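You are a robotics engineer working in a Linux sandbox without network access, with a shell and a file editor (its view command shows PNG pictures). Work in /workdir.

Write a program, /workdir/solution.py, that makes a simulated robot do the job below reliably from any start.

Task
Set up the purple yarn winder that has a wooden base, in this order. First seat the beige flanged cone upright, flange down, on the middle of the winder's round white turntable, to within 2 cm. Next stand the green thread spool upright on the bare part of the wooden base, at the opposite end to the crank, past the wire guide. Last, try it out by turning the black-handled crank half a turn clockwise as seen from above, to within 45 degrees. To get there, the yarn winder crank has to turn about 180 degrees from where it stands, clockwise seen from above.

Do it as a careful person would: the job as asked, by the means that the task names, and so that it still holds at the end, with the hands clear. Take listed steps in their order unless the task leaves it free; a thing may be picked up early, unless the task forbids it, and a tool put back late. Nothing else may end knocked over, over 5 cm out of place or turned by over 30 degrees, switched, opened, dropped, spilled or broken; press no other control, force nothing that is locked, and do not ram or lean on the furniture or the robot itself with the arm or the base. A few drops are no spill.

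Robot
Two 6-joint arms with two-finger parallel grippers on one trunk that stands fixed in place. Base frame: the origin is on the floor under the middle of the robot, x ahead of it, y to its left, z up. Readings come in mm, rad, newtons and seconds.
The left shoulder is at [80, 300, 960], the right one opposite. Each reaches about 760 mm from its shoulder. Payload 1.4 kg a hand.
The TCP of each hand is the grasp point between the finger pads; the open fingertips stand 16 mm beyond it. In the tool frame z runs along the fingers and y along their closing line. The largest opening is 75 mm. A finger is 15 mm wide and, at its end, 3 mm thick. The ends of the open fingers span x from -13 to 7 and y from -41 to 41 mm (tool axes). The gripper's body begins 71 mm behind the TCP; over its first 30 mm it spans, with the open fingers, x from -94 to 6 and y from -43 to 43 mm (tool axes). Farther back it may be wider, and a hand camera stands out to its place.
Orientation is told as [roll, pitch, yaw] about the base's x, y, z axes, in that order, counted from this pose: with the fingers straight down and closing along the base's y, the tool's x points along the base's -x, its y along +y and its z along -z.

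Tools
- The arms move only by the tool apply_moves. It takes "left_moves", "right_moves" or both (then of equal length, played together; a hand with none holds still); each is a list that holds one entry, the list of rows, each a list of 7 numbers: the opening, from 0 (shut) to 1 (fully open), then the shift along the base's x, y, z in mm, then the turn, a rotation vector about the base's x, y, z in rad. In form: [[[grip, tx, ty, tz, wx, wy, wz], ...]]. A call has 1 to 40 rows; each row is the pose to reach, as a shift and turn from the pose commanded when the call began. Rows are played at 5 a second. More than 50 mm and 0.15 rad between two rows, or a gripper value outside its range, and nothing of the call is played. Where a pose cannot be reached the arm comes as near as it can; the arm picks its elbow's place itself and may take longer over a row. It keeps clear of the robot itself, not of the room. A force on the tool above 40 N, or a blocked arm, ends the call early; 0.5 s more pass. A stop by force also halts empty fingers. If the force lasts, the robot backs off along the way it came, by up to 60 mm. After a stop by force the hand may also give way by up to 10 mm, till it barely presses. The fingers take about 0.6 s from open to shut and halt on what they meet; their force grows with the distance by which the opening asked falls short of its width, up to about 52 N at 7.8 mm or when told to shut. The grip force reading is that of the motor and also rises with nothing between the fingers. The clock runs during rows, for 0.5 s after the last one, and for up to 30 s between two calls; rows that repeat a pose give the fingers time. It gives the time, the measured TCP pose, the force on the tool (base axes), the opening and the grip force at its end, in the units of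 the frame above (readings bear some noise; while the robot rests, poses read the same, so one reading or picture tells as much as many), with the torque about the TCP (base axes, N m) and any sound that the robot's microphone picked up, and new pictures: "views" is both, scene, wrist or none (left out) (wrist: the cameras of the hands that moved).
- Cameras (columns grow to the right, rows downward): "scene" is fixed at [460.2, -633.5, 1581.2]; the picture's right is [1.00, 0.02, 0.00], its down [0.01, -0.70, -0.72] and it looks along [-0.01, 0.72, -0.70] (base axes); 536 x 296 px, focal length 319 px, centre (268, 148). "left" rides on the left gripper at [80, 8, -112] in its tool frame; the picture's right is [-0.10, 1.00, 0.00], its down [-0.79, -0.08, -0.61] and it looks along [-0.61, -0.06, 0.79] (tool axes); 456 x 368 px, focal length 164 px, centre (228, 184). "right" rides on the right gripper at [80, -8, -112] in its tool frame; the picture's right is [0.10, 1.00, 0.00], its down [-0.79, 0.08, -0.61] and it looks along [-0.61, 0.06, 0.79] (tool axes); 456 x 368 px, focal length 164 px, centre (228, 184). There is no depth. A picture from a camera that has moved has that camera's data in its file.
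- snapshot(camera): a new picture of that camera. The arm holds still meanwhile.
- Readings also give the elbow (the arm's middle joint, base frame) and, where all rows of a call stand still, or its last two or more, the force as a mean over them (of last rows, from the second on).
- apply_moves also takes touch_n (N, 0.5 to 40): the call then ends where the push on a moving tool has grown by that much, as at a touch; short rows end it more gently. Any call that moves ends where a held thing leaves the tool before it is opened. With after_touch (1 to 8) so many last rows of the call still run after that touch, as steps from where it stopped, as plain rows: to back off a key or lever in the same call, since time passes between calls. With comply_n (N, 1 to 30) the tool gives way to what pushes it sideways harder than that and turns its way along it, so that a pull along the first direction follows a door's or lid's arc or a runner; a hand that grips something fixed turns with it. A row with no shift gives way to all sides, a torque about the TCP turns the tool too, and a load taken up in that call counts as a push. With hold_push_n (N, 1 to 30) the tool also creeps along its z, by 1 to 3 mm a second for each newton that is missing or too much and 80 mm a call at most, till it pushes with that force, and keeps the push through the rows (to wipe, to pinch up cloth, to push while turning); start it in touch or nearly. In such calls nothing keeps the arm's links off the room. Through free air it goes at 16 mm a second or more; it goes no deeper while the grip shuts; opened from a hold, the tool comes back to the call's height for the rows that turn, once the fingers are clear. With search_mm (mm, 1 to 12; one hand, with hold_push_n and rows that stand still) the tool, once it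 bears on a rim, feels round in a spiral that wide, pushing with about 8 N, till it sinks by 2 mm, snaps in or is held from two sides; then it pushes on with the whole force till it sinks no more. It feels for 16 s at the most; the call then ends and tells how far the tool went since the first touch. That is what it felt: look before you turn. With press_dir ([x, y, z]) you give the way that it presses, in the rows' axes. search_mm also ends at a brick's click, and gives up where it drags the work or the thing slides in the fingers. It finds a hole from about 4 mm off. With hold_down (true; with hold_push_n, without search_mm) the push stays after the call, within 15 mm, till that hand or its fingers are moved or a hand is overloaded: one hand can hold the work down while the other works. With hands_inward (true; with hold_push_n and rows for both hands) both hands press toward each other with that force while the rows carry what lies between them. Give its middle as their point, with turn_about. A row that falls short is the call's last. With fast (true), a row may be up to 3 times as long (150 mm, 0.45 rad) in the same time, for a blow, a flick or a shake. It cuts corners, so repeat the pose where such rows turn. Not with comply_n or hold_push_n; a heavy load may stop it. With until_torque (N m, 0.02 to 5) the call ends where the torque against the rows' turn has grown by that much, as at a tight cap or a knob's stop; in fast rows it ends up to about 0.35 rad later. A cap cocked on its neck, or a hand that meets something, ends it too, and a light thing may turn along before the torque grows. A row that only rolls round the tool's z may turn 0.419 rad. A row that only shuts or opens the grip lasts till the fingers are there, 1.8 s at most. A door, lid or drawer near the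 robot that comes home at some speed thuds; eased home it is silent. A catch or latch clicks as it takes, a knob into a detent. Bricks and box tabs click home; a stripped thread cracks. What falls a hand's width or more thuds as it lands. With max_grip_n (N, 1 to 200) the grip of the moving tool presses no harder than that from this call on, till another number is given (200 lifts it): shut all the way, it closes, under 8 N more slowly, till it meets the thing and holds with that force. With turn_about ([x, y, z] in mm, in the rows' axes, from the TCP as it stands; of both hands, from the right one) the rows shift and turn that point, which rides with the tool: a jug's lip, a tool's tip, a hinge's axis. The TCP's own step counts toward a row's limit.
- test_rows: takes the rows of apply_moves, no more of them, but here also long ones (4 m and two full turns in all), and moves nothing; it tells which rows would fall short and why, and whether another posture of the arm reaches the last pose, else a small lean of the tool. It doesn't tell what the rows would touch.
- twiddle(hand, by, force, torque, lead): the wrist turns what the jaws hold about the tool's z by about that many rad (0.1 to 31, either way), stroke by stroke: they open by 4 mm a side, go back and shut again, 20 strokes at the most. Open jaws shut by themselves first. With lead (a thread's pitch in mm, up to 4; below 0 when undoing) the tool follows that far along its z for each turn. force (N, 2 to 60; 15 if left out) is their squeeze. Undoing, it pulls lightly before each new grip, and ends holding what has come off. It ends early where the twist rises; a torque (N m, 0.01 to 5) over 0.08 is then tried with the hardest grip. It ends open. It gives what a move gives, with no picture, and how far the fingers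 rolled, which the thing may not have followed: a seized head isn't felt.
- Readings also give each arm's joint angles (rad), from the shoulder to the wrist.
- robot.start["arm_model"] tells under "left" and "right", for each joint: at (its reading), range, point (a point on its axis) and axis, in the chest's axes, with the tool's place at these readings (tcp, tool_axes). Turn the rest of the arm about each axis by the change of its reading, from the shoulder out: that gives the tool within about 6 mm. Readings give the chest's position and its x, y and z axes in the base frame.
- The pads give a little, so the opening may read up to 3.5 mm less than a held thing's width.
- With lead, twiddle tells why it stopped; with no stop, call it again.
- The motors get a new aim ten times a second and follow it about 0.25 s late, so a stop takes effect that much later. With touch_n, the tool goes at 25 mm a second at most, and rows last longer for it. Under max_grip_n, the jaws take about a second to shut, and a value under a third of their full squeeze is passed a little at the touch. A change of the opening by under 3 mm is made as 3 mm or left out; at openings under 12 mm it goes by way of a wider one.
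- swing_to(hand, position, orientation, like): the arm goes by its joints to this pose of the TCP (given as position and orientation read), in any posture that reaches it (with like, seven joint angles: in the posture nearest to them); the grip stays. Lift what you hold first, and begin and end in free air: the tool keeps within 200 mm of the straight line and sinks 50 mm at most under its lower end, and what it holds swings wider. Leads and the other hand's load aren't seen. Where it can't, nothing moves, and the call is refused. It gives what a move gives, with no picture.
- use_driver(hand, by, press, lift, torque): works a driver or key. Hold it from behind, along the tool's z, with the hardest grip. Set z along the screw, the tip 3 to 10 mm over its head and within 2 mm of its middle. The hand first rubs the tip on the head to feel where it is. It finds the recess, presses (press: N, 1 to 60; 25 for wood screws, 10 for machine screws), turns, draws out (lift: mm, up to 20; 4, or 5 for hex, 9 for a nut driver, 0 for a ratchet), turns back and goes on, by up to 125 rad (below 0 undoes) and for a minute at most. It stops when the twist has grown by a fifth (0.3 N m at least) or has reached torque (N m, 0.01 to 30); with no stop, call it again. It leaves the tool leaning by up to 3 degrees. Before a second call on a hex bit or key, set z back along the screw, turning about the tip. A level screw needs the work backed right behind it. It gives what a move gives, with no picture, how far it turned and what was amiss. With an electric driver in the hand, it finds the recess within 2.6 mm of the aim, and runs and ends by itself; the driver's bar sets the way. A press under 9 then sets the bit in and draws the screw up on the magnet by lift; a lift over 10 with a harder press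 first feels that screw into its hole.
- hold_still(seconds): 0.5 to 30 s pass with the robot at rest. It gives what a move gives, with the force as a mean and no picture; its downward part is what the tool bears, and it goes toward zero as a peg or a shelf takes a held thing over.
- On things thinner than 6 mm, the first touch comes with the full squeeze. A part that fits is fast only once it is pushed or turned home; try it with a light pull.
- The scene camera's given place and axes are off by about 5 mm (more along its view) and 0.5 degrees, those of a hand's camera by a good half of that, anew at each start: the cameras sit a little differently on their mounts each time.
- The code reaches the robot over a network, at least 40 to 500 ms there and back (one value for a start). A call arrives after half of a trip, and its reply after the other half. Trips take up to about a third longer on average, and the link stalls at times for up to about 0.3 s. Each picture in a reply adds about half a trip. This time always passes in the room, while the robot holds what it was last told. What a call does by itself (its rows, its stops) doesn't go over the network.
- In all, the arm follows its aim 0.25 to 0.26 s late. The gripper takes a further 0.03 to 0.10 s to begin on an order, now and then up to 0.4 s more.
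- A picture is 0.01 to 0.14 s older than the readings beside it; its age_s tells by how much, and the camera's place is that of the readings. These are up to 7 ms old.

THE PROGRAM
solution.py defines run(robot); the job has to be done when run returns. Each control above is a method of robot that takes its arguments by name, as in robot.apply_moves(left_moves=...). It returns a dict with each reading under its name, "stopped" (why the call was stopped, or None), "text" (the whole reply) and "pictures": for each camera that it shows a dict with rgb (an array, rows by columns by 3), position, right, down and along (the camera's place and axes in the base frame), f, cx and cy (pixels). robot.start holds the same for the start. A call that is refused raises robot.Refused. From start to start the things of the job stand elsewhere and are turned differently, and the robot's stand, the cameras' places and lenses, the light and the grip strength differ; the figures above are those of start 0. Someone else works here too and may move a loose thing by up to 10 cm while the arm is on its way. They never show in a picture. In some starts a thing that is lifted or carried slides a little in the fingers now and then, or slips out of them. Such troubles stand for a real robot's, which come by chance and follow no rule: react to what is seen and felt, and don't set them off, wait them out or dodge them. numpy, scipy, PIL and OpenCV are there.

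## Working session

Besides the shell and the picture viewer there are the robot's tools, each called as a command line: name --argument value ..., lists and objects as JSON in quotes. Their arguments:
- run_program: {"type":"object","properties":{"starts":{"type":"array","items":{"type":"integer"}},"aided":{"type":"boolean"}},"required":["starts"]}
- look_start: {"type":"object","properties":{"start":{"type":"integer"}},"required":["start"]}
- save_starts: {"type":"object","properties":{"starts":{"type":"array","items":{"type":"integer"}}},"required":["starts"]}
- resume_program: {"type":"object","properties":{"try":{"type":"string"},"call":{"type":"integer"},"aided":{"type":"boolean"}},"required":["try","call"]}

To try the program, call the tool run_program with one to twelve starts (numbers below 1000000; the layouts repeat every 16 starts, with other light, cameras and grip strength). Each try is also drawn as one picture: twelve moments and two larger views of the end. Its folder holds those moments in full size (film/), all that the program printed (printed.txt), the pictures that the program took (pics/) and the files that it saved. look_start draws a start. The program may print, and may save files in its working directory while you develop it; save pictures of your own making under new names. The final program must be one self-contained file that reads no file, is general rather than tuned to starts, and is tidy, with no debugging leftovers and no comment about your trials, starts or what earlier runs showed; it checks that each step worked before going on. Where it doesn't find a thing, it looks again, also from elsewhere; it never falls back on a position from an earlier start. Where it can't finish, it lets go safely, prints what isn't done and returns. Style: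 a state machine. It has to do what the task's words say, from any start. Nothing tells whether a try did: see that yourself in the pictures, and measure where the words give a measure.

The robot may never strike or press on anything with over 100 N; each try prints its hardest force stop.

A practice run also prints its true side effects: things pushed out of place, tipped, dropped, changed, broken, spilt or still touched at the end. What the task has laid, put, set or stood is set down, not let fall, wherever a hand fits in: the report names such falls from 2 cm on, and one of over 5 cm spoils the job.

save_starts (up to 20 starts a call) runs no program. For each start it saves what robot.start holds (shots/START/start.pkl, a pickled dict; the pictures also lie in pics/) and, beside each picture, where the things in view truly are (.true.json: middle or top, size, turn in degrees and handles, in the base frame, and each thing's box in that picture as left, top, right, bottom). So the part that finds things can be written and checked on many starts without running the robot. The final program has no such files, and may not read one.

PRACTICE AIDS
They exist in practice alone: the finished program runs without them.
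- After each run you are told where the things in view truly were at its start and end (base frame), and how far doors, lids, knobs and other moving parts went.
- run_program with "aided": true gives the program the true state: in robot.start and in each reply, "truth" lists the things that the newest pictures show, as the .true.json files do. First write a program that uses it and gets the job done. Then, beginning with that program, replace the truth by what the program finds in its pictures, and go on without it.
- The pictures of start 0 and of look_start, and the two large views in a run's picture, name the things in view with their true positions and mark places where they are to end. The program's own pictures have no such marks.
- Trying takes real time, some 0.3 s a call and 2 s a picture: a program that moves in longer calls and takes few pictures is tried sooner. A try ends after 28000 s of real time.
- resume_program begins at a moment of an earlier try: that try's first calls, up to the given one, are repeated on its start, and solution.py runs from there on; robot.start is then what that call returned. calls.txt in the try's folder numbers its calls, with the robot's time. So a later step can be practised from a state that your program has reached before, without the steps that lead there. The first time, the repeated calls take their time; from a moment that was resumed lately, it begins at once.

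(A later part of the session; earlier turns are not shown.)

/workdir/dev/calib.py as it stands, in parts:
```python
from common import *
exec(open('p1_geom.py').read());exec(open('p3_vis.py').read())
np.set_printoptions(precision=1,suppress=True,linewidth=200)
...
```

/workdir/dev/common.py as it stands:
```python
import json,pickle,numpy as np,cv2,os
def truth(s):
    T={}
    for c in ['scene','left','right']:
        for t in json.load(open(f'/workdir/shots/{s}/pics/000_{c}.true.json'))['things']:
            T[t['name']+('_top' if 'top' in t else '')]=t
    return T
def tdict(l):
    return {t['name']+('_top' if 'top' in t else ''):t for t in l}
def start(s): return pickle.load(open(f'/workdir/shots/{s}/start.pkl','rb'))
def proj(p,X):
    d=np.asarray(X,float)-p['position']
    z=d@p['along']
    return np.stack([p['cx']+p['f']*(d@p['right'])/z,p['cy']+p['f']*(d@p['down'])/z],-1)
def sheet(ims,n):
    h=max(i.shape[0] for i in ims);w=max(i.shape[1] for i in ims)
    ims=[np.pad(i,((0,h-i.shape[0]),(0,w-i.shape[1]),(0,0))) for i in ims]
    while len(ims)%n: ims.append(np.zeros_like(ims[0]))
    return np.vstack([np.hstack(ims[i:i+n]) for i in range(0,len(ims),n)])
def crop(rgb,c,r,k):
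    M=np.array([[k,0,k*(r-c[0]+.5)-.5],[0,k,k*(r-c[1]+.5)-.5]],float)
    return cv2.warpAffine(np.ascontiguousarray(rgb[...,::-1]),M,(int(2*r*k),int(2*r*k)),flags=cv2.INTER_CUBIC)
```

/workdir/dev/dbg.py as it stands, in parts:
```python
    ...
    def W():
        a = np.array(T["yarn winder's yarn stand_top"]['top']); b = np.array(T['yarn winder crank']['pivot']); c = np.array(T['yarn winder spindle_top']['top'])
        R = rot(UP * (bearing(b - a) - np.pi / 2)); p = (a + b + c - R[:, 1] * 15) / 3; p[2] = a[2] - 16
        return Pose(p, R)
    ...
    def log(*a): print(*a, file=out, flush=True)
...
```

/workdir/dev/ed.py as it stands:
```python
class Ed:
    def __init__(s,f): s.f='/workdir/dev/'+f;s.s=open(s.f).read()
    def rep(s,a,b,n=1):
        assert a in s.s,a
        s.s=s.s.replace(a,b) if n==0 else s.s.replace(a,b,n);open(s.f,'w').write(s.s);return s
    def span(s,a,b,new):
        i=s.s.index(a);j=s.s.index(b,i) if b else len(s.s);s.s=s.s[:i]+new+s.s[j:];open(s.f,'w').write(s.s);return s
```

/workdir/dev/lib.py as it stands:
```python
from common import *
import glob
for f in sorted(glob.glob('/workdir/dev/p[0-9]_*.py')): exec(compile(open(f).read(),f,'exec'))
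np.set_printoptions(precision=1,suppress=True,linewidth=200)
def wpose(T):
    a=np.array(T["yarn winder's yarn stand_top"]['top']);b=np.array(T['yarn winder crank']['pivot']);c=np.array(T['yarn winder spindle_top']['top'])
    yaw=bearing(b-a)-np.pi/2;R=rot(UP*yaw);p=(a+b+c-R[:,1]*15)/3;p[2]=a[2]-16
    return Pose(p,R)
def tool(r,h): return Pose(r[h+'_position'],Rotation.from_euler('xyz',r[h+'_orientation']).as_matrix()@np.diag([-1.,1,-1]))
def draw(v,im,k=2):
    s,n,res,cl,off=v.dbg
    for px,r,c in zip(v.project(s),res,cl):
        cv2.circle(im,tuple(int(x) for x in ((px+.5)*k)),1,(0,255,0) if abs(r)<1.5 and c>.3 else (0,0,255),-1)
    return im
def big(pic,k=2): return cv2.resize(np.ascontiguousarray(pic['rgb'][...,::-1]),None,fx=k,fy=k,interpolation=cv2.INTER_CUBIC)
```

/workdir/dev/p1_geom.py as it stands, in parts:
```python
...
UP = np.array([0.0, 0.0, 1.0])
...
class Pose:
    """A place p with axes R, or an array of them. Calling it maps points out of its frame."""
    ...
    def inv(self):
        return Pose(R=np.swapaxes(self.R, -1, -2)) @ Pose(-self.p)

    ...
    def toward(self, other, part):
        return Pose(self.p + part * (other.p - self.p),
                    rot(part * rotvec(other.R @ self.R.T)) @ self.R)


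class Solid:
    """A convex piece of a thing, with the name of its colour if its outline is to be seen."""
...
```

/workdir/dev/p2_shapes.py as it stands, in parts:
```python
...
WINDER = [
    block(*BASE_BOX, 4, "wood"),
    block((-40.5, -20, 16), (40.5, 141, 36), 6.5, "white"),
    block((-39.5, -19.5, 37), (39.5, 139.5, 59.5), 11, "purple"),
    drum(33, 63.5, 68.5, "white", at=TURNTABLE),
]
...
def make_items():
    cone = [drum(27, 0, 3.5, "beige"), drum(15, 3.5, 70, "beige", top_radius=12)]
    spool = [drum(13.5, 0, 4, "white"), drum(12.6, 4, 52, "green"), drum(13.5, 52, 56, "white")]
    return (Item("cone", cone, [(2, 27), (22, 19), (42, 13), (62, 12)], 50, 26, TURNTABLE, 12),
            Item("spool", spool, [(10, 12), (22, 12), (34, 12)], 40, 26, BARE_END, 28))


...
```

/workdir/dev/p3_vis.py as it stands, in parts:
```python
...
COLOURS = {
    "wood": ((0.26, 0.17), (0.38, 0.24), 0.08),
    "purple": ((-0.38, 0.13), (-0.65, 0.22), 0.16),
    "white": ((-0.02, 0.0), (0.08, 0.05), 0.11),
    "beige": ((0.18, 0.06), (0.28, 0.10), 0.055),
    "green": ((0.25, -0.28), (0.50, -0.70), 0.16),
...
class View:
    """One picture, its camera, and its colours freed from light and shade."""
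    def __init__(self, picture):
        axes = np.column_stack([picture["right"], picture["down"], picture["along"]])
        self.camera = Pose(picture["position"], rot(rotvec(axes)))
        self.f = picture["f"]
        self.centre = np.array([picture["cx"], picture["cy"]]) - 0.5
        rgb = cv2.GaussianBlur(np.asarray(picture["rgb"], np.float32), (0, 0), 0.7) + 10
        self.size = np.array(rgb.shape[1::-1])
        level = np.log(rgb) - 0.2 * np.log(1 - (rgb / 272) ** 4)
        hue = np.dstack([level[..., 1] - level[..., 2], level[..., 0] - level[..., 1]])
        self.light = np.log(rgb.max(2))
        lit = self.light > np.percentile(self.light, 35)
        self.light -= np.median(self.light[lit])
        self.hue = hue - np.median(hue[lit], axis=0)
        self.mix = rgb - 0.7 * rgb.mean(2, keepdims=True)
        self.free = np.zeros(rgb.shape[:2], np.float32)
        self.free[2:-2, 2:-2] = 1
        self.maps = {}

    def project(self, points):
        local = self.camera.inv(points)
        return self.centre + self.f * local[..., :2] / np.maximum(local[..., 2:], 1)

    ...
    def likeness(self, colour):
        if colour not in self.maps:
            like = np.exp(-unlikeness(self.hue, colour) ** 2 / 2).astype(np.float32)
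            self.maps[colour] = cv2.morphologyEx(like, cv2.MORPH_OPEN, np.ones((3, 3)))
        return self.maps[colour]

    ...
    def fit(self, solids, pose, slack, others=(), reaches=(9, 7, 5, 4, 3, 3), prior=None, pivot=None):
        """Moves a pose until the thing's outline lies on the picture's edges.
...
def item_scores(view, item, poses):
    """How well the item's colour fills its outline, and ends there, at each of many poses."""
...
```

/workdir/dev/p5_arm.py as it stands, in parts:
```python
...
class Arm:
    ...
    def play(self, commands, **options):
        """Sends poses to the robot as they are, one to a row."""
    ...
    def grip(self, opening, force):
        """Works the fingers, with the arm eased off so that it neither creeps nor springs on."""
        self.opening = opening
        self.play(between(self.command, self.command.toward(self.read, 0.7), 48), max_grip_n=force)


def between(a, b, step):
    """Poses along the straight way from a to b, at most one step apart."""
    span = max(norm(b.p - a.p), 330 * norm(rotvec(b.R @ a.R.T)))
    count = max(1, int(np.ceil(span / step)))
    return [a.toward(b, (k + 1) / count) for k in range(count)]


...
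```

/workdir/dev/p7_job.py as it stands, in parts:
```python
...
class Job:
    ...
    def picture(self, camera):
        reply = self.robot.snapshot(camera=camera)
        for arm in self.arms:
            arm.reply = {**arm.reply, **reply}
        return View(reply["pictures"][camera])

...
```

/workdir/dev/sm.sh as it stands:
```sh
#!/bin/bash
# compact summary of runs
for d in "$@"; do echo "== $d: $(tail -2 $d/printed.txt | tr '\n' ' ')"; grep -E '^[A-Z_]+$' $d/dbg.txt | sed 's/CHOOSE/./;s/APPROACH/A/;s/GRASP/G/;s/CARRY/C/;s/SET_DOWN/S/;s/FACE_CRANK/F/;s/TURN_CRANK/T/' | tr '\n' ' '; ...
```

```bash
cd /workdir/runs && ../dev/sm.sh 007_* | cut -c1-160; for s in 1 3 6; do sed 's/array//g' 007_start$s/dbg.txt | cut -c1-130 | sed -n '10,30p' | grep -v -- '->' | grep -v rows; done
```

```text
== 007_start1: Not done: the cone is not in place; the spool is not in place; the crank has not made its half turn est [ -45. -346.    0.]t0 [ 112. -403.    0.]
SURVEY . A G . A G . A G . A G . A G . A G . A G . A G . A G . A G . A G . A G . A G . A G . A G . A G . A G . A G . A G . A G . A G . A G . A G . A G GIVE_UP 
0
== 007_start2: Not done: the spool is not in place; the crank has not made its half turn est [ 0. 16. 68.]t0 [  34. -240.    0.]t0 cr-0 calls 228 t 304.4 
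SURVEY . A G . A G C S . A G . A G . A G . A G . A G . A G . A G . A G . A G . A G . A G . A G . A G . A G . A G . A G . A G . A G . A G . A G . A G . A G GIVE_
0
== 007_start3: Not done: the cone is not in place; the spool is not in place; the crank has not made its half turn est [  18. -209.    0.]t0 [  20. -381.    0.]
SURVEY . A G . A G . A G . A G . A G . A G . A G . A G . A G . A G . A G . A G . A G . A G . A G . A G . A G . A G . A G . A G . A G . A G . A G . A G GIVE_UP 
0
== 007_start4: Not done: the cone is not in place; the spool is not in place; the crank has not made its half turn est [ 50. 142.  16.]t0 [ 132. -336.    0.]t0 
SURVEY . A G . SEARCH . A . SEARCH . A . SEARCH . A . SEARCH . A . SEARCH . A . SEARCH . A . SEARCH . A . SEARCH . A . SEARCH . A . SEARCH . A . SEARCH . A . SE
0
== 007_start5: Not done: the spool is not in place; the crank has not made its half turn est [ 3. 16. 68.]t0 [  -6. -422.    0.]t0 cr-0 calls 227 t 362.8 
SURVEY . A G C S . A G . A G . A G . A G . A G . A G . A G . A G . A G . A G . A G . A G . A G . A G . A G . A G . A G . A G . A . A G . A G . A G . A G GIVE_UP
0
== 007_start6: Not done: the cone is not in place; the spool is not in place; the crank has not made its half turn est [ -67. -341.    0.]t0 [  45. -298.    0.]
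SURVEY . A G . A G . A G . A G . A G . A G . A G . A G . A G . A G . A G . A G . A G . A G . A G . A G . A G . A G . A G . A G . A G . A G . A G . A G GIVE_UP 
0
    #5 track_winder  (([-1.2, -2.7, -4.7]), ([ 0.8,  4.4, -3.6])) tip_share=0.93 share=0.93 
APPROACH
    #7 track_winder  (([ 1.3,  3.1, -3.1]), ([-0. ,  0. , -0.3])) share=0.95 
    #9 track_winder  (([-1.6,  3.1, -2.3]), ([-0.1, -0.1, -0.4])) share=0.91 
    #9 find_item cone [ -43.5 -343.7    3.1] merit=1.29 share=0.20 
GRASP
    #11 track_winder  (([ 1.7,  2.1, -2. ]), ([ 0. , -0.2,  0.3])) share=0.89 
    #11 find_item cone [ -45.4 -345.5    3.1] merit=1.37 share=0.37 
CHOOSE
    #5 track_winder  (([ 6. , -2.5,  3.2]), ([ 0.3,  0.8, -0.6])) tip_share=0.88 share=0.93 
APPROACH
    #7 track_winder  (([ 2.9, -3.5,  3.6]), ([1.1, 0.4, 0.3])) share=0.93 
    #9 track_winder  (([-2.4,  0.5,  3.4]), ([ 0.2,  0. , -0.2])) share=0.91 
    #9 find_item cone [  16.4 -211.6    3.2] merit=1.23 share=0.20 
GRASP
    #11 track_winder  (([-0.3,  2.1, -0.5]), ([-0.7,  0.8, -0. ])) share=0.76 
    #11 find_item cone [  17.2 -210.6    1.8] merit=1.21 share=0.38 
CHOOSE
    #5 track_winder  (([7.7, 4.7, 0.6]), ([ 0.4,  0.5, -0.2])) tip_share=0.91 share=0.95 
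APPROACH
    #7 track_winder  (([ 4.4, -1. , -3. ]), ([-0.2, -0.2, -0.5])) share=0.96 
    #9 track_winder  (([ 3.2, -0.9, -3.2]), ([ 0.2, -0.3,  0.2])) share=0.93 
    #9 find_item cone [ -65.  -339.3    1.6] merit=1.06 share=0.09 
GRASP
    #11 track_winder  (([ 2. ,  0.6, -2.1]), ([ 0.3, -0. ,  0.4])) share=0.87 
    #11 find_item cone [ -66.8 -340.9    2.6] merit=1.22 share=0.36 
CHOOSE
```

```bash
cd /workdir/runs && for s in 1 3 6; do sed 's/array//g' 007_start$s/dbg.txt | cut -c1-130 | sed -n '19,29p' | grep rows; done; grep -A8 '^GRASP' 007_start2/dbg.txt | grep rows | head -16 | cut -c1-120; sed 's/array//g' 007_start4/dbg.txt | cut -c1-150 | sed -n '19,48p'
```

```text
    #10 21.0 right rows8 at [ -47.7 -343.7   49.1] h8 t44 w66.1 F[-6.1, -1.9, 0.2]  
    #12 22.6 right rows2 at [ -49.8 -345.    47.4] h8 t44 w66.1 F[-2.2, -0.1, -0.9]  
    #13 23.7 right rows2 at [ -49.3 -344.5   47.8] h8 t44 w54.0 F[-6.7, -1.4, -0.2]  
    #14 24.9 right rows2 at [ -49.5 -344.3   48.1] h8 t44 w66.1 F[1.3, -0.8, 0.5]  
    #15 27.2 right rows8 at [ -87.  -350.   112.3] h8 t43 w66.1 F[0.5, -0.4, -1.9]  
    #10 22.1 right rows8 at [  12.9 -212.6   50.4] h36 t36 w66.1 F[-0.4, -0.6, 1.4]  
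    #12 23.9 right rows2 at [  13.  -212.4   47.9] h36 t36 w66.1 F[-7.2, -1.5, -1.7]  
    #13 25.4 right rows2 at [  13.4 -212.4   48.8] h36 t36 w47.9 F[9.3, 0.5, 2.4]  
    #14 26.6 right rows2 at [  13.4 -213.2   47.8] h36 t36 w66.1 F[-5.1, -1.0, -2.4]  
    #15 29.0 right rows8 at [ -12.3 -232.7  118.6] h36 t35 w66.1 F[7.4, 1.1, 3.2]  
    #10 19.9 right rows8 at [ -69.6 -338.7   46.9] h4 t44 w66.1 F[-5.6, -0.5, -1.1]  
    #12 21.4 right rows2 at [ -69.4 -340.9   48.7] h4 t44 w66.1 F[0.7, 0.5, -1.0]  
    #13 22.4 right rows2 at [ -68.1 -340.9   49.1] h4 t44 w53.9 F[3.0, 0.8, -0.2]  
    #14 23.4 right rows2 at [ -68.  -340.6   49.2] h4 t44 w65.8 F[0.8, 1.0, 0.1]  
    #15 25.6 right rows8 at [-105.9 -343.1  116.4] h4 t44 w65.8 F[0.7, -0.3, -2.0]  
    #10 18.6 left rows7 at [-115.  -259.1   50.8] h-44 t52 w66.0 F[-6.1, 6.5, -2.4]  
    #12 20.0 left rows2 at [-113.6 -256.7   50.4] h-44 t52 w66.0 F[-1.2, 1.4, -0.8]  
    #13 21.3 left rows2 at [-113.2 -256.8   50.2] h-44 t52 w49.4 F[-5.5, 5.1, -0.8]  
    #14 22.4 left rows2 at [-113.6 -257.3   50.3] h-44 t52 w66.0 F[-1.8, 0.5, 0.6]  
    #15 24.6 left rows8 at [-144.4 -227.8  109.7] h-44 t52 w66.0 F[4.6, -5.7, 0.9]  
    #18 28.7 left rows8 at [-114.7 -256.6   50.2] h-40 t52 w66.0 F[-4.9, 5.5, -0.5]  
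    #20 30.1 left rows2 at [-116.  -259.3   50.6] h-40 t52 w66.0 F[1.5, -1.0, 1.9]  
    #21 32.8 left rows2 at [-116.  -258.1   47.1] h-40 t52 w30.4 F[-7.0, 6.9, -2.0]  
    #22 34.0 left rows3 at [-116.  -258.4   69.7] h-40 t52 w25.8 F[-3.3, 5.0, -1.3]  
    #42 64.2 right rows8 at [  26.4 -252.1   39. ] h16 t52 w66.0 F[-5.1, 0.2, 0.7]  
    #44 65.8 right rows2 at [  27.7 -248.    36.8] h16 t52 w66.0 F[1.2, 0.8, -1.6]  
    #45 66.8 right rows2 at [  27.4 -248.8   36.3] h16 t52 w54.0 F[6.7, 1.5, -0.8]  
    #46 67.8 right rows2 at [  26.4 -248.2   35.4] h16 t52 w66.0 F[0.0, -0.3, -1.2]  
    #47 70.1 right rows8 at [ -14.1 -260.3   98.5] h16 t52 w66.0 F[5.0, 0.7, 0.5]  
    #50 74.2 right rows8 at [  25.4 -252.    35.7] h16 t51 w66.0 F[-6.1, -0.8, -0.4]  
    #52 75.7 right rows2 at [  30.2 -243.5   37.2] h16 t52 w66.0 F[-5.1, -0.6, 0.3]  
  -> GRASP [ -51. -388.    0.]t0 [ 132. -336.    0.]t0 cr-0 TRUE [ -51. -385.    0.]t0 [ 131. -338.    0.]t0 cr-0.0 W[ 486. -395.  883.]
GRASP
    #10 21.8 right rows8 at [ -55.6 -385.5   47.3] h-29 t33 w66.0 F[0.3, 0.6, 2.2]  
    #11 track_winder  None 
    #11 find_item cone None merit=0.65 share=0.46 
    #12 24.0 right rows7 at [ -83.2 -370.1  123.1] h-29 t34 w66.0 F[0.9, -0.4, -2.7]  
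  -> CHOOSE None [ 132. -336.    0.]t0 cr-0 TRUE [ -51. -385.    0.]t0 [ 131. -338.    0.]t0 cr-0.0 W[ 486. -395.  883.]
CHOOSE
  -> SEARCH None [ 132. -336.    0.]t0 cr-0 TRUE [ -51. -385.    0.]t0 [ 131. -338.    0.]t0 cr-0.0 W[ 486. -395.  883.]
SEARCH
    #13 25.8 right rows6 at [-113.7 -444.8  169.9] h-42 t38 w66.0 F[0.4, 2.3, -3.5]  
    #14 find_item cone [ 51.  142.2  16. ] merit=0.95 share=0.53 
  -> CHOOSE [ 51. 142.  16.]t0 [ 132. -336.    0.]t0 cr-0 TRUE [ -51. -385.    0.]t0 [ 131. -338.    0.]t0 cr-0.0 W[ 486. -395.  883.]
CHOOSE
    #15 29.8 right rows15 at [-87.4 -59.1 169.5] h31 t38 w66.0 F[-2.7, 0.7, -2.9]  
    #16 track_winder  (([ 2.3, -0.5, -3.7]), ([0.2, 0.9, 0.3])) share=0.94 
  -> APPROACH [ 51. 142.  16.]t0 [ 132. -336.    0.]t0 cr-0 TRUE [ -51. -385.    0.]t0 [ 131. -338.    0.]t0 cr-0.0 W[ 486. -395.  883.]
APPROACH
    #17 32.7 right rows9 at [-17.4  56.  189.5] h34 t36 w66.0 F[-3.1, 0.2, -1.5]  
    #18 track_winder  (([ 0. , -2.2, -0.1]), ([ 0.1,  0. , -0.3])) share=0.67 
    #19 34.8 right rows6 at [ 23.1 119.8 140.6] h36 t34 w66.0 F[-6.8, 0.6, -3.1]  
    #20 track_winder  (([ 2.3, -0.3, -0. ]), ([0.1, 0.2, 0.1])) share=0.64 
    #20 find_item cone None merit=0.65 share=0.64 
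  -> CHOOSE None [ 132. -336.    0.]t0 cr-0 TRUE [ -51. -385.    0.]t0 [ 131. -338.    0.]t0 cr-0.0 W[ 486. -395.  883.]
CHOOSE
  -> SEARCH None [ 132. -336.    0.]t0 cr-0 TRUE [ -51. -385.    0.]t0 [ 131. -338.    0.]t0 cr-0.0 W[ 486. -395.  883.]
SEARCH
    #21 42.2 right rows32 at [-122.7 -443.2  174.7] h-43 t39 w66.0 F[0.1, 2.8, -2.2]  
    #22 find_item cone [ 50.9 142.3  16. ] merit=0.94 share=0.58 
  -> CHOOSE [ 51. 142.  16.]t0 [ 132. -336.    0.]t0 cr-0 TRUE [ -51. -385.    0.]t0 [ 131. -338.    0.]t0 cr-0.0 W[ 486. -395.  883.]
```

```bash
cd /workdir/dev && python3 - <<'E'
from ed import Ed
Ed('p5_arm.py').rep('''        self.opening = opening
        self.play(between(self.command, self.command.toward(self.read, 0.7), 48), max_grip_n=force)''','''        self.play(between(self.command, self.command.toward(self.read, 0.7), 48))
        self.opening = opening
        self.play([self.command], max_grip_n=force)''')
E
cat >> lib.py <<'E'
ITEMS={i.name:i for i in make_items()}
_SC={}
def unplain(x):
    if isinstance(x,tuple) and len(x) and isinstance(x[0],str):
        if x[0]=='Pose': return Pose(x[1],x[2])
        if x[0]=='Item': return ITEMS[x[1]]
        k=(x[1].tobytes(),x[2])
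        if k not in _SC:_SC[k]=Solid(x[1],x[2])
        return _SC[k]
    if isinstance(x,list): return [unplain(y) for y in x]
    if isinstance(x,dict): return {k:unplain(y) for k,y in x.items()}
    return x
def looks(run): return pickle.load(open(f'/workdir/runs/{run}/looks.pkl','rb'))
def view_of(r):
    v=View(r['pic']);v.camera=Pose(*r['cam']);return v
def replay(r):
    v=view_of(r);a=unplain(r['args']);return v,a,globals()[r['fn']](v,*a,**unplain(r['kw']))
def label(im,t): cv2.putText(im,t,(5,15),0,.5,(0,255,255),1);return im
def true_item(r,name):
    T=r['truth'];n,h={'cone':('yarn cone',35),'spool':('thread spool',28)}[name]
    return wpose(T).inv(np.array(T[n]['centre']))-UP*h
E
cat > z.py <<'E'
from lib import *
ims=[]
for r in looks('007_start4'):
    if r['fn']=='find_item' and r['n'] in (3,9,11,14) and r['args'][0][1]=='cone':
        v,a,res=replay(r);it=a[0];P=Pose(true_item(r,'cone'))
        P2,sh=v.fit(it.solids,P,[10,10,4,1e-3,1e-3,1e-3],a[-1]);print(r['n'],P2.p-P.p,sh,item_scores(v,it,P2[None])*100,v.hue[tuple(v.project(P2([0,0,30])).astype(int)[::-1])]*100)
        ims+=[draw(v,big(r['pic'],1),1),np.dstack([v.likeness('beige')*255]*3).astype(np.uint8)]
cv2.imwrite('v.png',sheet(ims,4))
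E
python3 z.py
```

```text
3 [ 1.3  1.9 -0.4] 0.40816326530612246 [62.] [16.5  5.5]
9 [-0.3 -2.4  2.9] 0.7086614173228346 [39.8] [21.2 19.1]
11 [ 3.9 -6.  -0.8] 0.4744525547445255 [31.3] [35.5 -8.4]
14 [ 1.  -0.  -0.2] 0.4583333333333333 [58.2] [16.1  5.2]
```

View /workdir/dev/v.png

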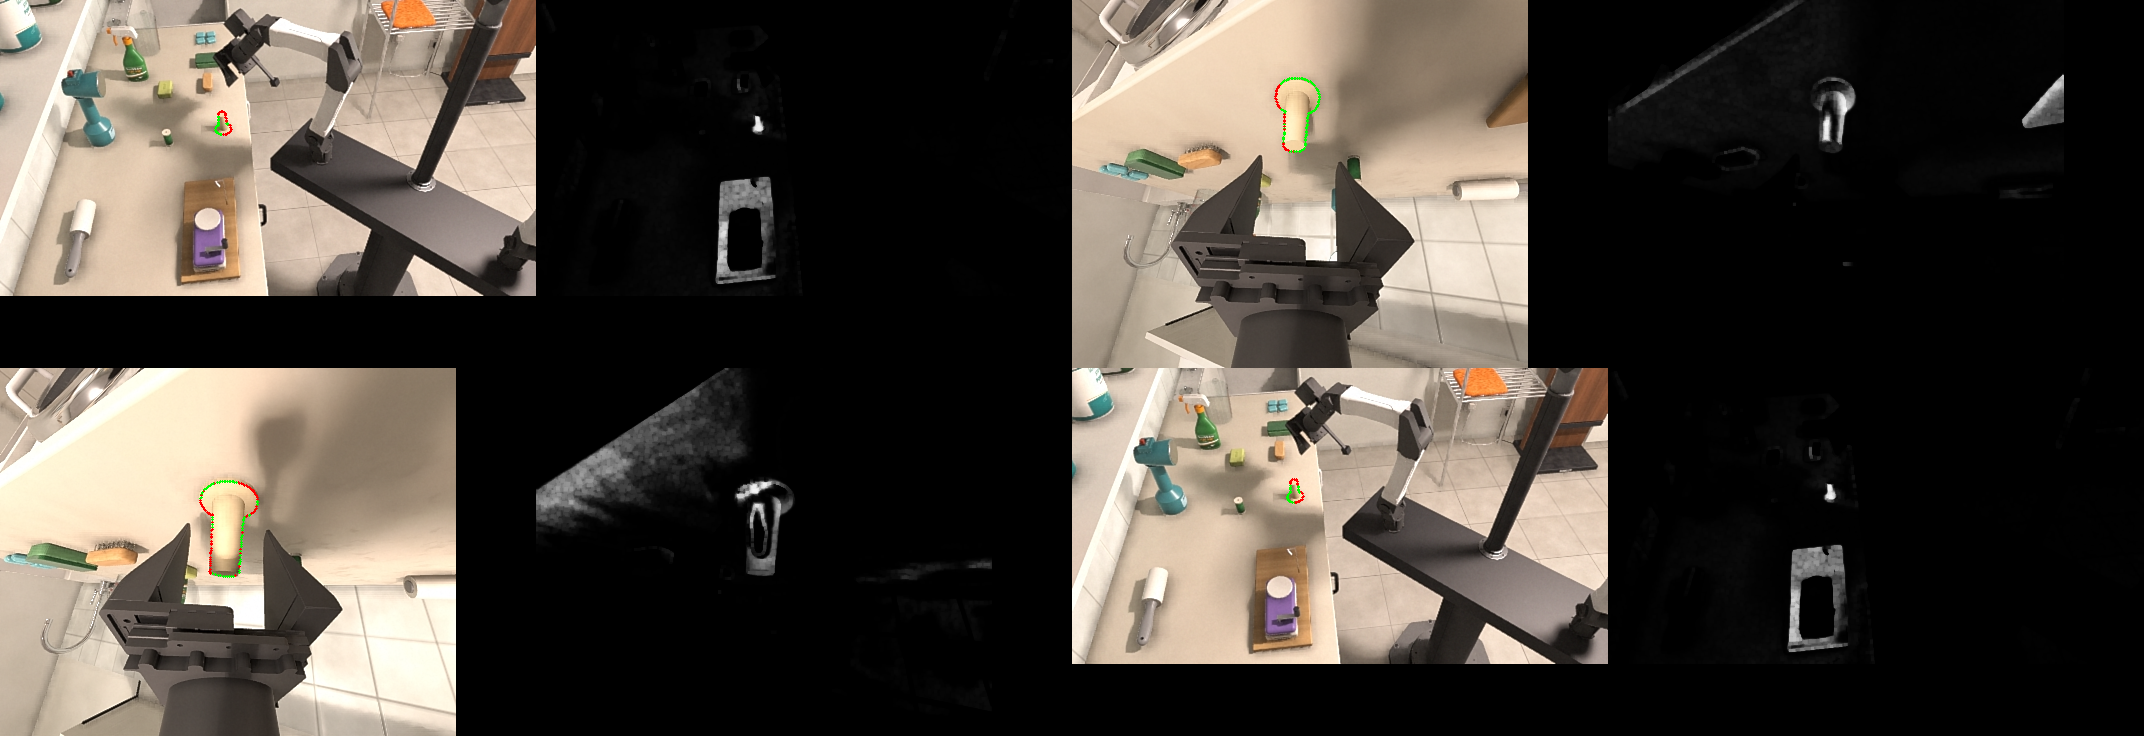

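```bash
cd /workdir/dev && cat > z.py <<'E'
from lib import *
ims=[]
for run,ns in (('007_start4',(3,9,11)),('007_start6',(3,9,11)),('007_start1',(3,9,11)),('007_start5',(3,9,11))):
  for r in looks(run):
    if r['fn']=='find_item' and r['n'] in ns and r['args'][0][1]=='cone':
        v=view_of(r);it=ITEMS['cone'];P=Pose(true_item(r,'cone'))
        P,sh=v.fit(it.solids,P,[10,10,4,1e-3,1e-3,1e-3])
        rgb=r['pic']['rgb'].astype(float)
        m=np.zeros(rgb.shape[:2],np.uint8)
        for s in it.solids: cv2.fillConvexPoly(m,cv2.convexHull(v.project(P(s.points)).round().astype(np.int32)),1)
        ins=cv2.erode(m,np.ones((3,3)))>0;out=(cv2.dilate(m,np.ones((61,61)))>0)&~(cv2.dilate(m,np.ones((7,7)))>0)
        if run=='007_start4' and r['n']==11:
            y=int(v.project(P([0,0,30]))[1]);print(rgb[y,204:252:3].astype(int).T)
        b=cv2.GaussianBlur(rgb,(0,0),.7)
        for ch in ((1,2),(0,1)):
            im=np.full((200,270,3),255,np.uint8);d=b[...,ch[0]]-b[...,ch[1]]
            for mk,c in ((out,(200,0,0)),(ins,(0,0,255))):
                im[(180-2*d[mk]).clip(0,199).astype(int),b[...,1][mk].astype(int)]=c
            im[180]=0;im[:,255]=0;cv2.putText(im,f"{run[4:]} {r['n']} {'G-B' if ch[0] else 'R-G'}",(5,15),0,.5,(0,0,0),1);ims.append(im)
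cv2.imwrite('v.png',sheet(ims,6))
E
python3 z.py
```

```text
[[161 155 170 255 253 255 255 255 255 255 245 220 176 148 144 144]
 [142 136 144 227 242 254 255 254 248 233 207 183 144 127 128 128]
 [118 115 112 175 187 202 204 202 194 179 159 138 107 103 108 107]]
```

View /workdir/dev/v.png

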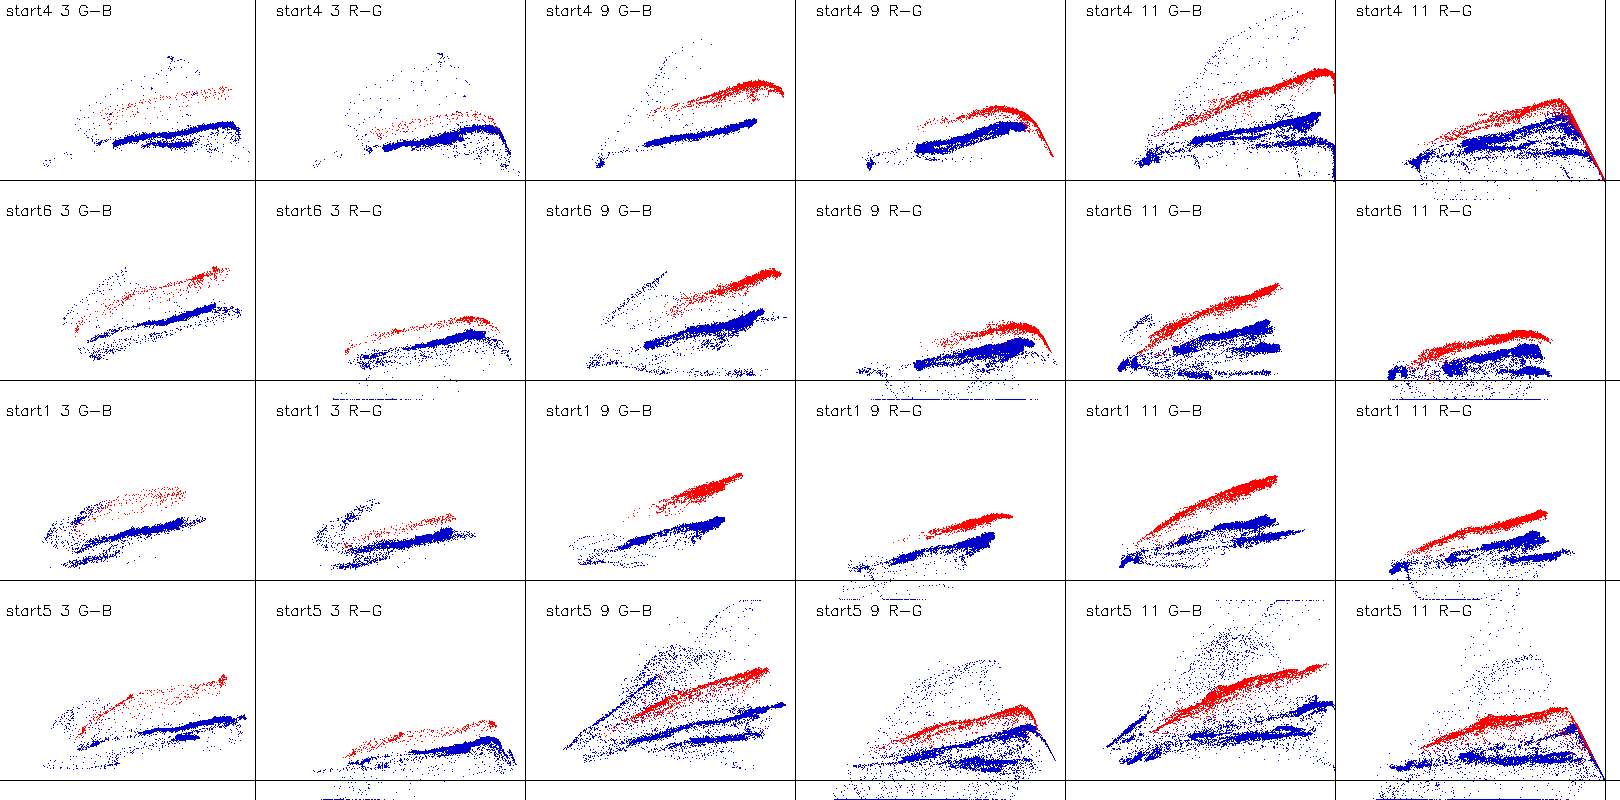

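save_starts --starts '[100,101,102,103,104,105,106,107,108,109,110,111,112,113,114,115,116,117,118,119]'

```text
shots/100: start.pkl, pics/000_scene.true.json, pics/000_right.true.json, pics/000_left.true.json
shots/101: start.pkl, pics/000_scene.true.json, pics/000_right.true.json, pics/000_left.true.json
shots/102: start.pkl, pics/000_scene.true.json, pics/000_right.true.json, pics/000_left.true.json
shots/103: start.pkl, pics/000_scene.true.json, pics/000_right.true.json, pics/000_left.true.json
shots/104: start.pkl, pics/000_scene.true.json, pics/000_right.true.json, pics/000_left.true.json
shots/105: start.pkl, pics/000_scene.true.json, pics/000_right.true.json, pics/000_left.true.json
shots/106: start.pkl, pics/000_scene.true.json, pics/000_right.true.json, pics/000_left.true.json
shots/107: start.pkl, pics/000_scene.true.json, pics/000_right.true.json, pics/000_left.true.json
shots/108: start.pkl, pics/000_scene.true.json, pics/000_right.true.json, pics/000_left.true.json
shots/109: start.pkl, pics/000_scene.true.json, pics/000_right.true.json, pics/000_left.true.json
shots/110: start.pkl, pics/000_scene.true.json, pics/000_right.true.json, pics/000_left.true.json
shots/111: start.pkl, pics/000_scene.true.json, pics/000_right.true.json, pics/000_left.true.json
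shots/112: start.pkl, pics/000_scene.true.json, pics/000_right.true.json, pics/000_left.true.json
shots/113: start.pkl, pics/000_scene.true.json, pics/000_right.true.json, pics/000_left.true.json
shots/114: start.pkl, pics/000_scene.true.json, pics/000_right.true.json, pics/000_left.true.json
shots/115: start.pkl, pics/000_scene.true.json, pics/000_right.true.json, pics/000_left.true.json
shots/116: start.pkl, pics/000_scene.true.json, pics/000_right.true.json, pics/000_left.true.json
shots/117: start.pkl, pics/000_scene.true.json, pics/000_right.true.json, pics/000_left.true.json
shots/118: start.pkl, pics/000_scene.true.json, pics/000_right.true.json, pics/000_left.true.json
shots/119: start.pkl, pics/000_scene.true.json, pics/000_right.true.json, pics/000_left.true.json
```

save_starts --starts '[120,121,122,123,124,125,126,127,128,129,130,131,132,133,134,135,136,137,138,139]'

```text
shots/120: start.pkl, pics/000_scene.true.json, pics/000_right.true.json, pics/000_left.true.json
shots/121: start.pkl, pics/000_scene.true.json, pics/000_right.true.json, pics/000_left.true.json
shots/122: start.pkl, pics/000_scene.true.json, pics/000_right.true.json, pics/000_left.true.json
shots/123: start.pkl, pics/000_scene.true.json, pics/000_right.true.json, pics/000_left.true.json
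shots/124: start.pkl, pics/000_scene.true.json, pics/000_right.true.json, pics/000_left.true.json
shots/125: start.pkl, pics/000_scene.true.json, pics/000_right.true.json, pics/000_left.true.json
shots/126: start.pkl, pics/000_scene.true.json, pics/000_right.true.json, pics/000_left.true.json
shots/127: start.pkl, pics/000_scene.true.json, pics/000_right.true.json, pics/000_left.true.json
shots/128: start.pkl, pics/000_scene.true.json, pics/000_right.true.json, pics/000_left.true.json
shots/129: start.pkl, pics/000_scene.true.json, pics/000_right.true.json, pics/000_left.true.json
shots/130: start.pkl, pics/000_scene.true.json, pics/000_right.true.json, pics/000_left.true.json
shots/131: start.pkl, pics/000_scene.true.json, pics/000_right.true.json, pics/000_left.true.json
shots/132: start.pkl, pics/000_scene.true.json, pics/000_right.true.json, pics/000_left.true.json
shots/133: start.pkl, pics/000_scene.true.json, pics/000_right.true.json, pics/000_left.true.json
shots/134: start.pkl, pics/000_scene.true.json, pics/000_right.true.json, pics/000_left.true.json
shots/135: start.pkl, pics/000_scene.true.json, pics/000_right.true.json, pics/000_left.true.json
shots/136: start.pkl, pics/000_scene.true.json, pics/000_right.true.json, pics/000_left.true.json
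shots/137: start.pkl, pics/000_scene.true.json, pics/000_right.true.json, pics/000_left.true.json
shots/138: start.pkl, pics/000_scene.true.json, pics/000_right.true.json, pics/000_left.true.json
shots/139: start.pkl, pics/000_scene.true.json, pics/000_right.true.json, pics/000_left.true.json
```

save_starts --starts '[140,141,142,143,144,145,146,147,148,149,150,151,152,153,154,155,156,157,158,159]'

```text
shots/140: start.pkl, pics/000_scene.true.json, pics/000_right.true.json, pics/000_left.true.json
shots/141: start.pkl, pics/000_scene.true.json, pics/000_right.true.json, pics/000_left.true.json
shots/142: start.pkl, pics/000_scene.true.json, pics/000_right.true.json, pics/000_left.true.json
shots/143: start.pkl, pics/000_scene.true.json, pics/000_right.true.json, pics/000_left.true.json
shots/144: start.pkl, pics/000_scene.true.json, pics/000_right.true.json, pics/000_left.true.json
shots/145: start.pkl, pics/000_scene.true.json, pics/000_right.true.json, pics/000_left.true.json
shots/146: start.pkl, pics/000_scene.true.json, pics/000_right.true.json, pics/000_left.true.json
shots/147: start.pkl, pics/000_scene.true.json, pics/000_right.true.json, pics/000_left.true.json
shots/148: start.pkl, pics/000_scene.true.json, pics/000_right.true.json, pics/000_left.true.json
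shots/149: start.pkl, pics/000_scene.true.json, pics/000_right.true.json, pics/000_left.true.json
shots/150: start.pkl, pics/000_scene.true.json, pics/000_right.true.json, pics/000_left.true.json
shots/151: start.pkl, pics/000_scene.true.json, pics/000_right.true.json, pics/000_left.true.json
shots/152: start.pkl, pics/000_scene.true.json, pics/000_right.true.json, pics/000_left.true.json
shots/153: start.pkl, pics/000_scene.true.json, pics/000_right.true.json, pics/000_left.true.json
shots/154: start.pkl, pics/000_scene.true.json, pics/000_right.true.json, pics/000_left.true.json
shots/155: start.pkl, pics/000_scene.true.json, pics/000_right.true.json, pics/000_left.true.json
shots/156: start.pkl, pics/000_scene.true.json, pics/000_right.true.json, pics/000_left.true.json
shots/157: start.pkl, pics/000_scene.true.json, pics/000_right.true.json, pics/000_left.true.json
shots/158: start.pkl, pics/000_scene.true.json, pics/000_right.true.json, pics/000_left.true.json
shots/159: start.pkl, pics/000_scene.true.json, pics/000_right.true.json, pics/000_left.true.json
```

```bash
cd /workdir/dev && python3 - <<'E'
from ed import Ed
Ed('p3_vis.py').span("        rgb = cv2.GaussianBlur","        self.mix",'''        rgb = cv2.GaussianBlur(np.asarray(picture["rgb"], np.float32), (0, 0), 0.7)
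        self.size = np.array(rgb.shape[1::-1])
        level = 1.3 * np.log(rgb + 40)
        hue = np.dstack([level[..., 1] - level[..., 2], level[..., 0] - level[..., 1]])
        self.light = np.log(rgb.max(2) + 10)
        lit = self.light > np.percentile(self.light, 35)
        self.light -= np.median(self.light[lit])
        glare = np.clip((rgb[..., 0] - 230) / 15, 0, 1)  # where red is clipped, only yellowness tells
        self.hue = hue - np.median(hue[lit & (glare <= np.percentile(glare[lit], 20))], axis=0)
        self.hue[..., 1] += glare * (0.35 * self.hue[..., 0] - self.hue[..., 1])
''')
E
cat > hs.py <<'E'
from lib import *
import sys
def mask(v,solids,P,er):
    m=np.zeros(v.free.shape,np.uint8)
    for s in solids: cv2.fillConvexPoly(m,cv2.convexHull(v.project(P(s.points)).clip(-5000,5000).round().astype(np.int32)),1)
    return (cv2.erode(m,np.ones((er,er))) if er>0 else cv2.dilate(m,np.ones((-er,-er))))>0
def stats(v,C,S,others):
    c,s=ITEMS['cone'],ITEMS['spool'];I=Pose();o={}
    occ=np.zeros(v.free.shape,bool)
    for so,P in others: occ|=mask(v,so[:3],P,-7)
    it=mask(v,c.solids,C,-7)|mask(v,s.solids,S,-7)
    M={'beige':mask(v,c.solids,C,3)&~occ,'green':mask(v,s.solids[1:2],S,3)&~mask(v,s.solids[2:],S,-3)&~occ,
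       'wood':mask(v,WINDER[:1],I,5)&~mask(v,WINDER[1:],I,-5)&~occ&~it,'purple':mask(v,WINDER[2:3],I,5)&~mask(v,WINDER[3:],I,-5)&~occ&~it,'white':mask(v,WINDER[3:],I,3)&~occ&~it}
    for k,m in M.items():
        if m.sum()>8:
            h=v.hue[m];l=v.light[m];q=np.percentile(l,[10,40,60,90]);o[k]=[np.median(h[(l>=q[0])&(l<=q[1])],0),np.median(h[(l>=q[2])&(l<=q[3])],0)]
    return o
A=[]
for s in list(range(16))+list(range(100,160)):
    T=truth(s);v=View(start(s)['pictures']['scene']);Wt=wpose(T);W,sh=v.fit(WINDER,Wt,[20,20,20,1e-4,1e-4,.02]);v.camera=W.inv@v.camera
    r={'truth':T};A.append((0,stats(v,Pose(true_item(r,'cone')),Pose(true_item(r,'spool')),[])))
for run in sorted(glob.glob('/workdir/runs/*/looks.pkl')):
    run=run.split('/')[-2];k=0
    for r in looks(run):
        if r['fn']=='track_winder' and r['res'] and r['truth'] and k<14:
            k+=1;v=view_of(r);a=unplain(r['args']);W=unplain(r['res']);v.camera=W.inv@v.camera
            A.append((1,stats(v,Pose(true_item(r,'cone')),Pose(true_item(r,'spool')),[(a[0][0][0],W.inv@a[0][0][1])])))
col={'beige':(0,160,200),'green':(0,160,0),'wood':(0,0,200),'purple':(200,0,160),'white':(120,120,120)}
ims=[]
for kind in (0,1):
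    im=np.full((750,850,3),255,np.uint8);px=lambda h:(int(450+600*h[0]),int(250-600*h[1]))
    for t in np.arange(-.8,.81,.1): cv2.line(im,px((t,-1)),px((t,1)),(225,)*3 if abs(t)>.01 else (0,0,0));cv2.line(im,px((-1,t)),px((1,t)),(225,)*3 if abs(t)>.01 else (0,0,0))
    for k,(a,b,sc) in COLOURS.items():
        for e in (a,b): cv2.circle(im,px(e),int(600*sc),col[k],1)
    for kk,o in A:
        if kk==kind:
            for k,(d,b) in o.items(): cv2.circle(im,px(d),2,col[k],-1);cv2.circle(im,px(b),3,col[k],1)
    ims.append(im)
cv2.imwrite('v.png',sheet(ims,2))
E
python3 hs.py
```

```text
(no output)
```

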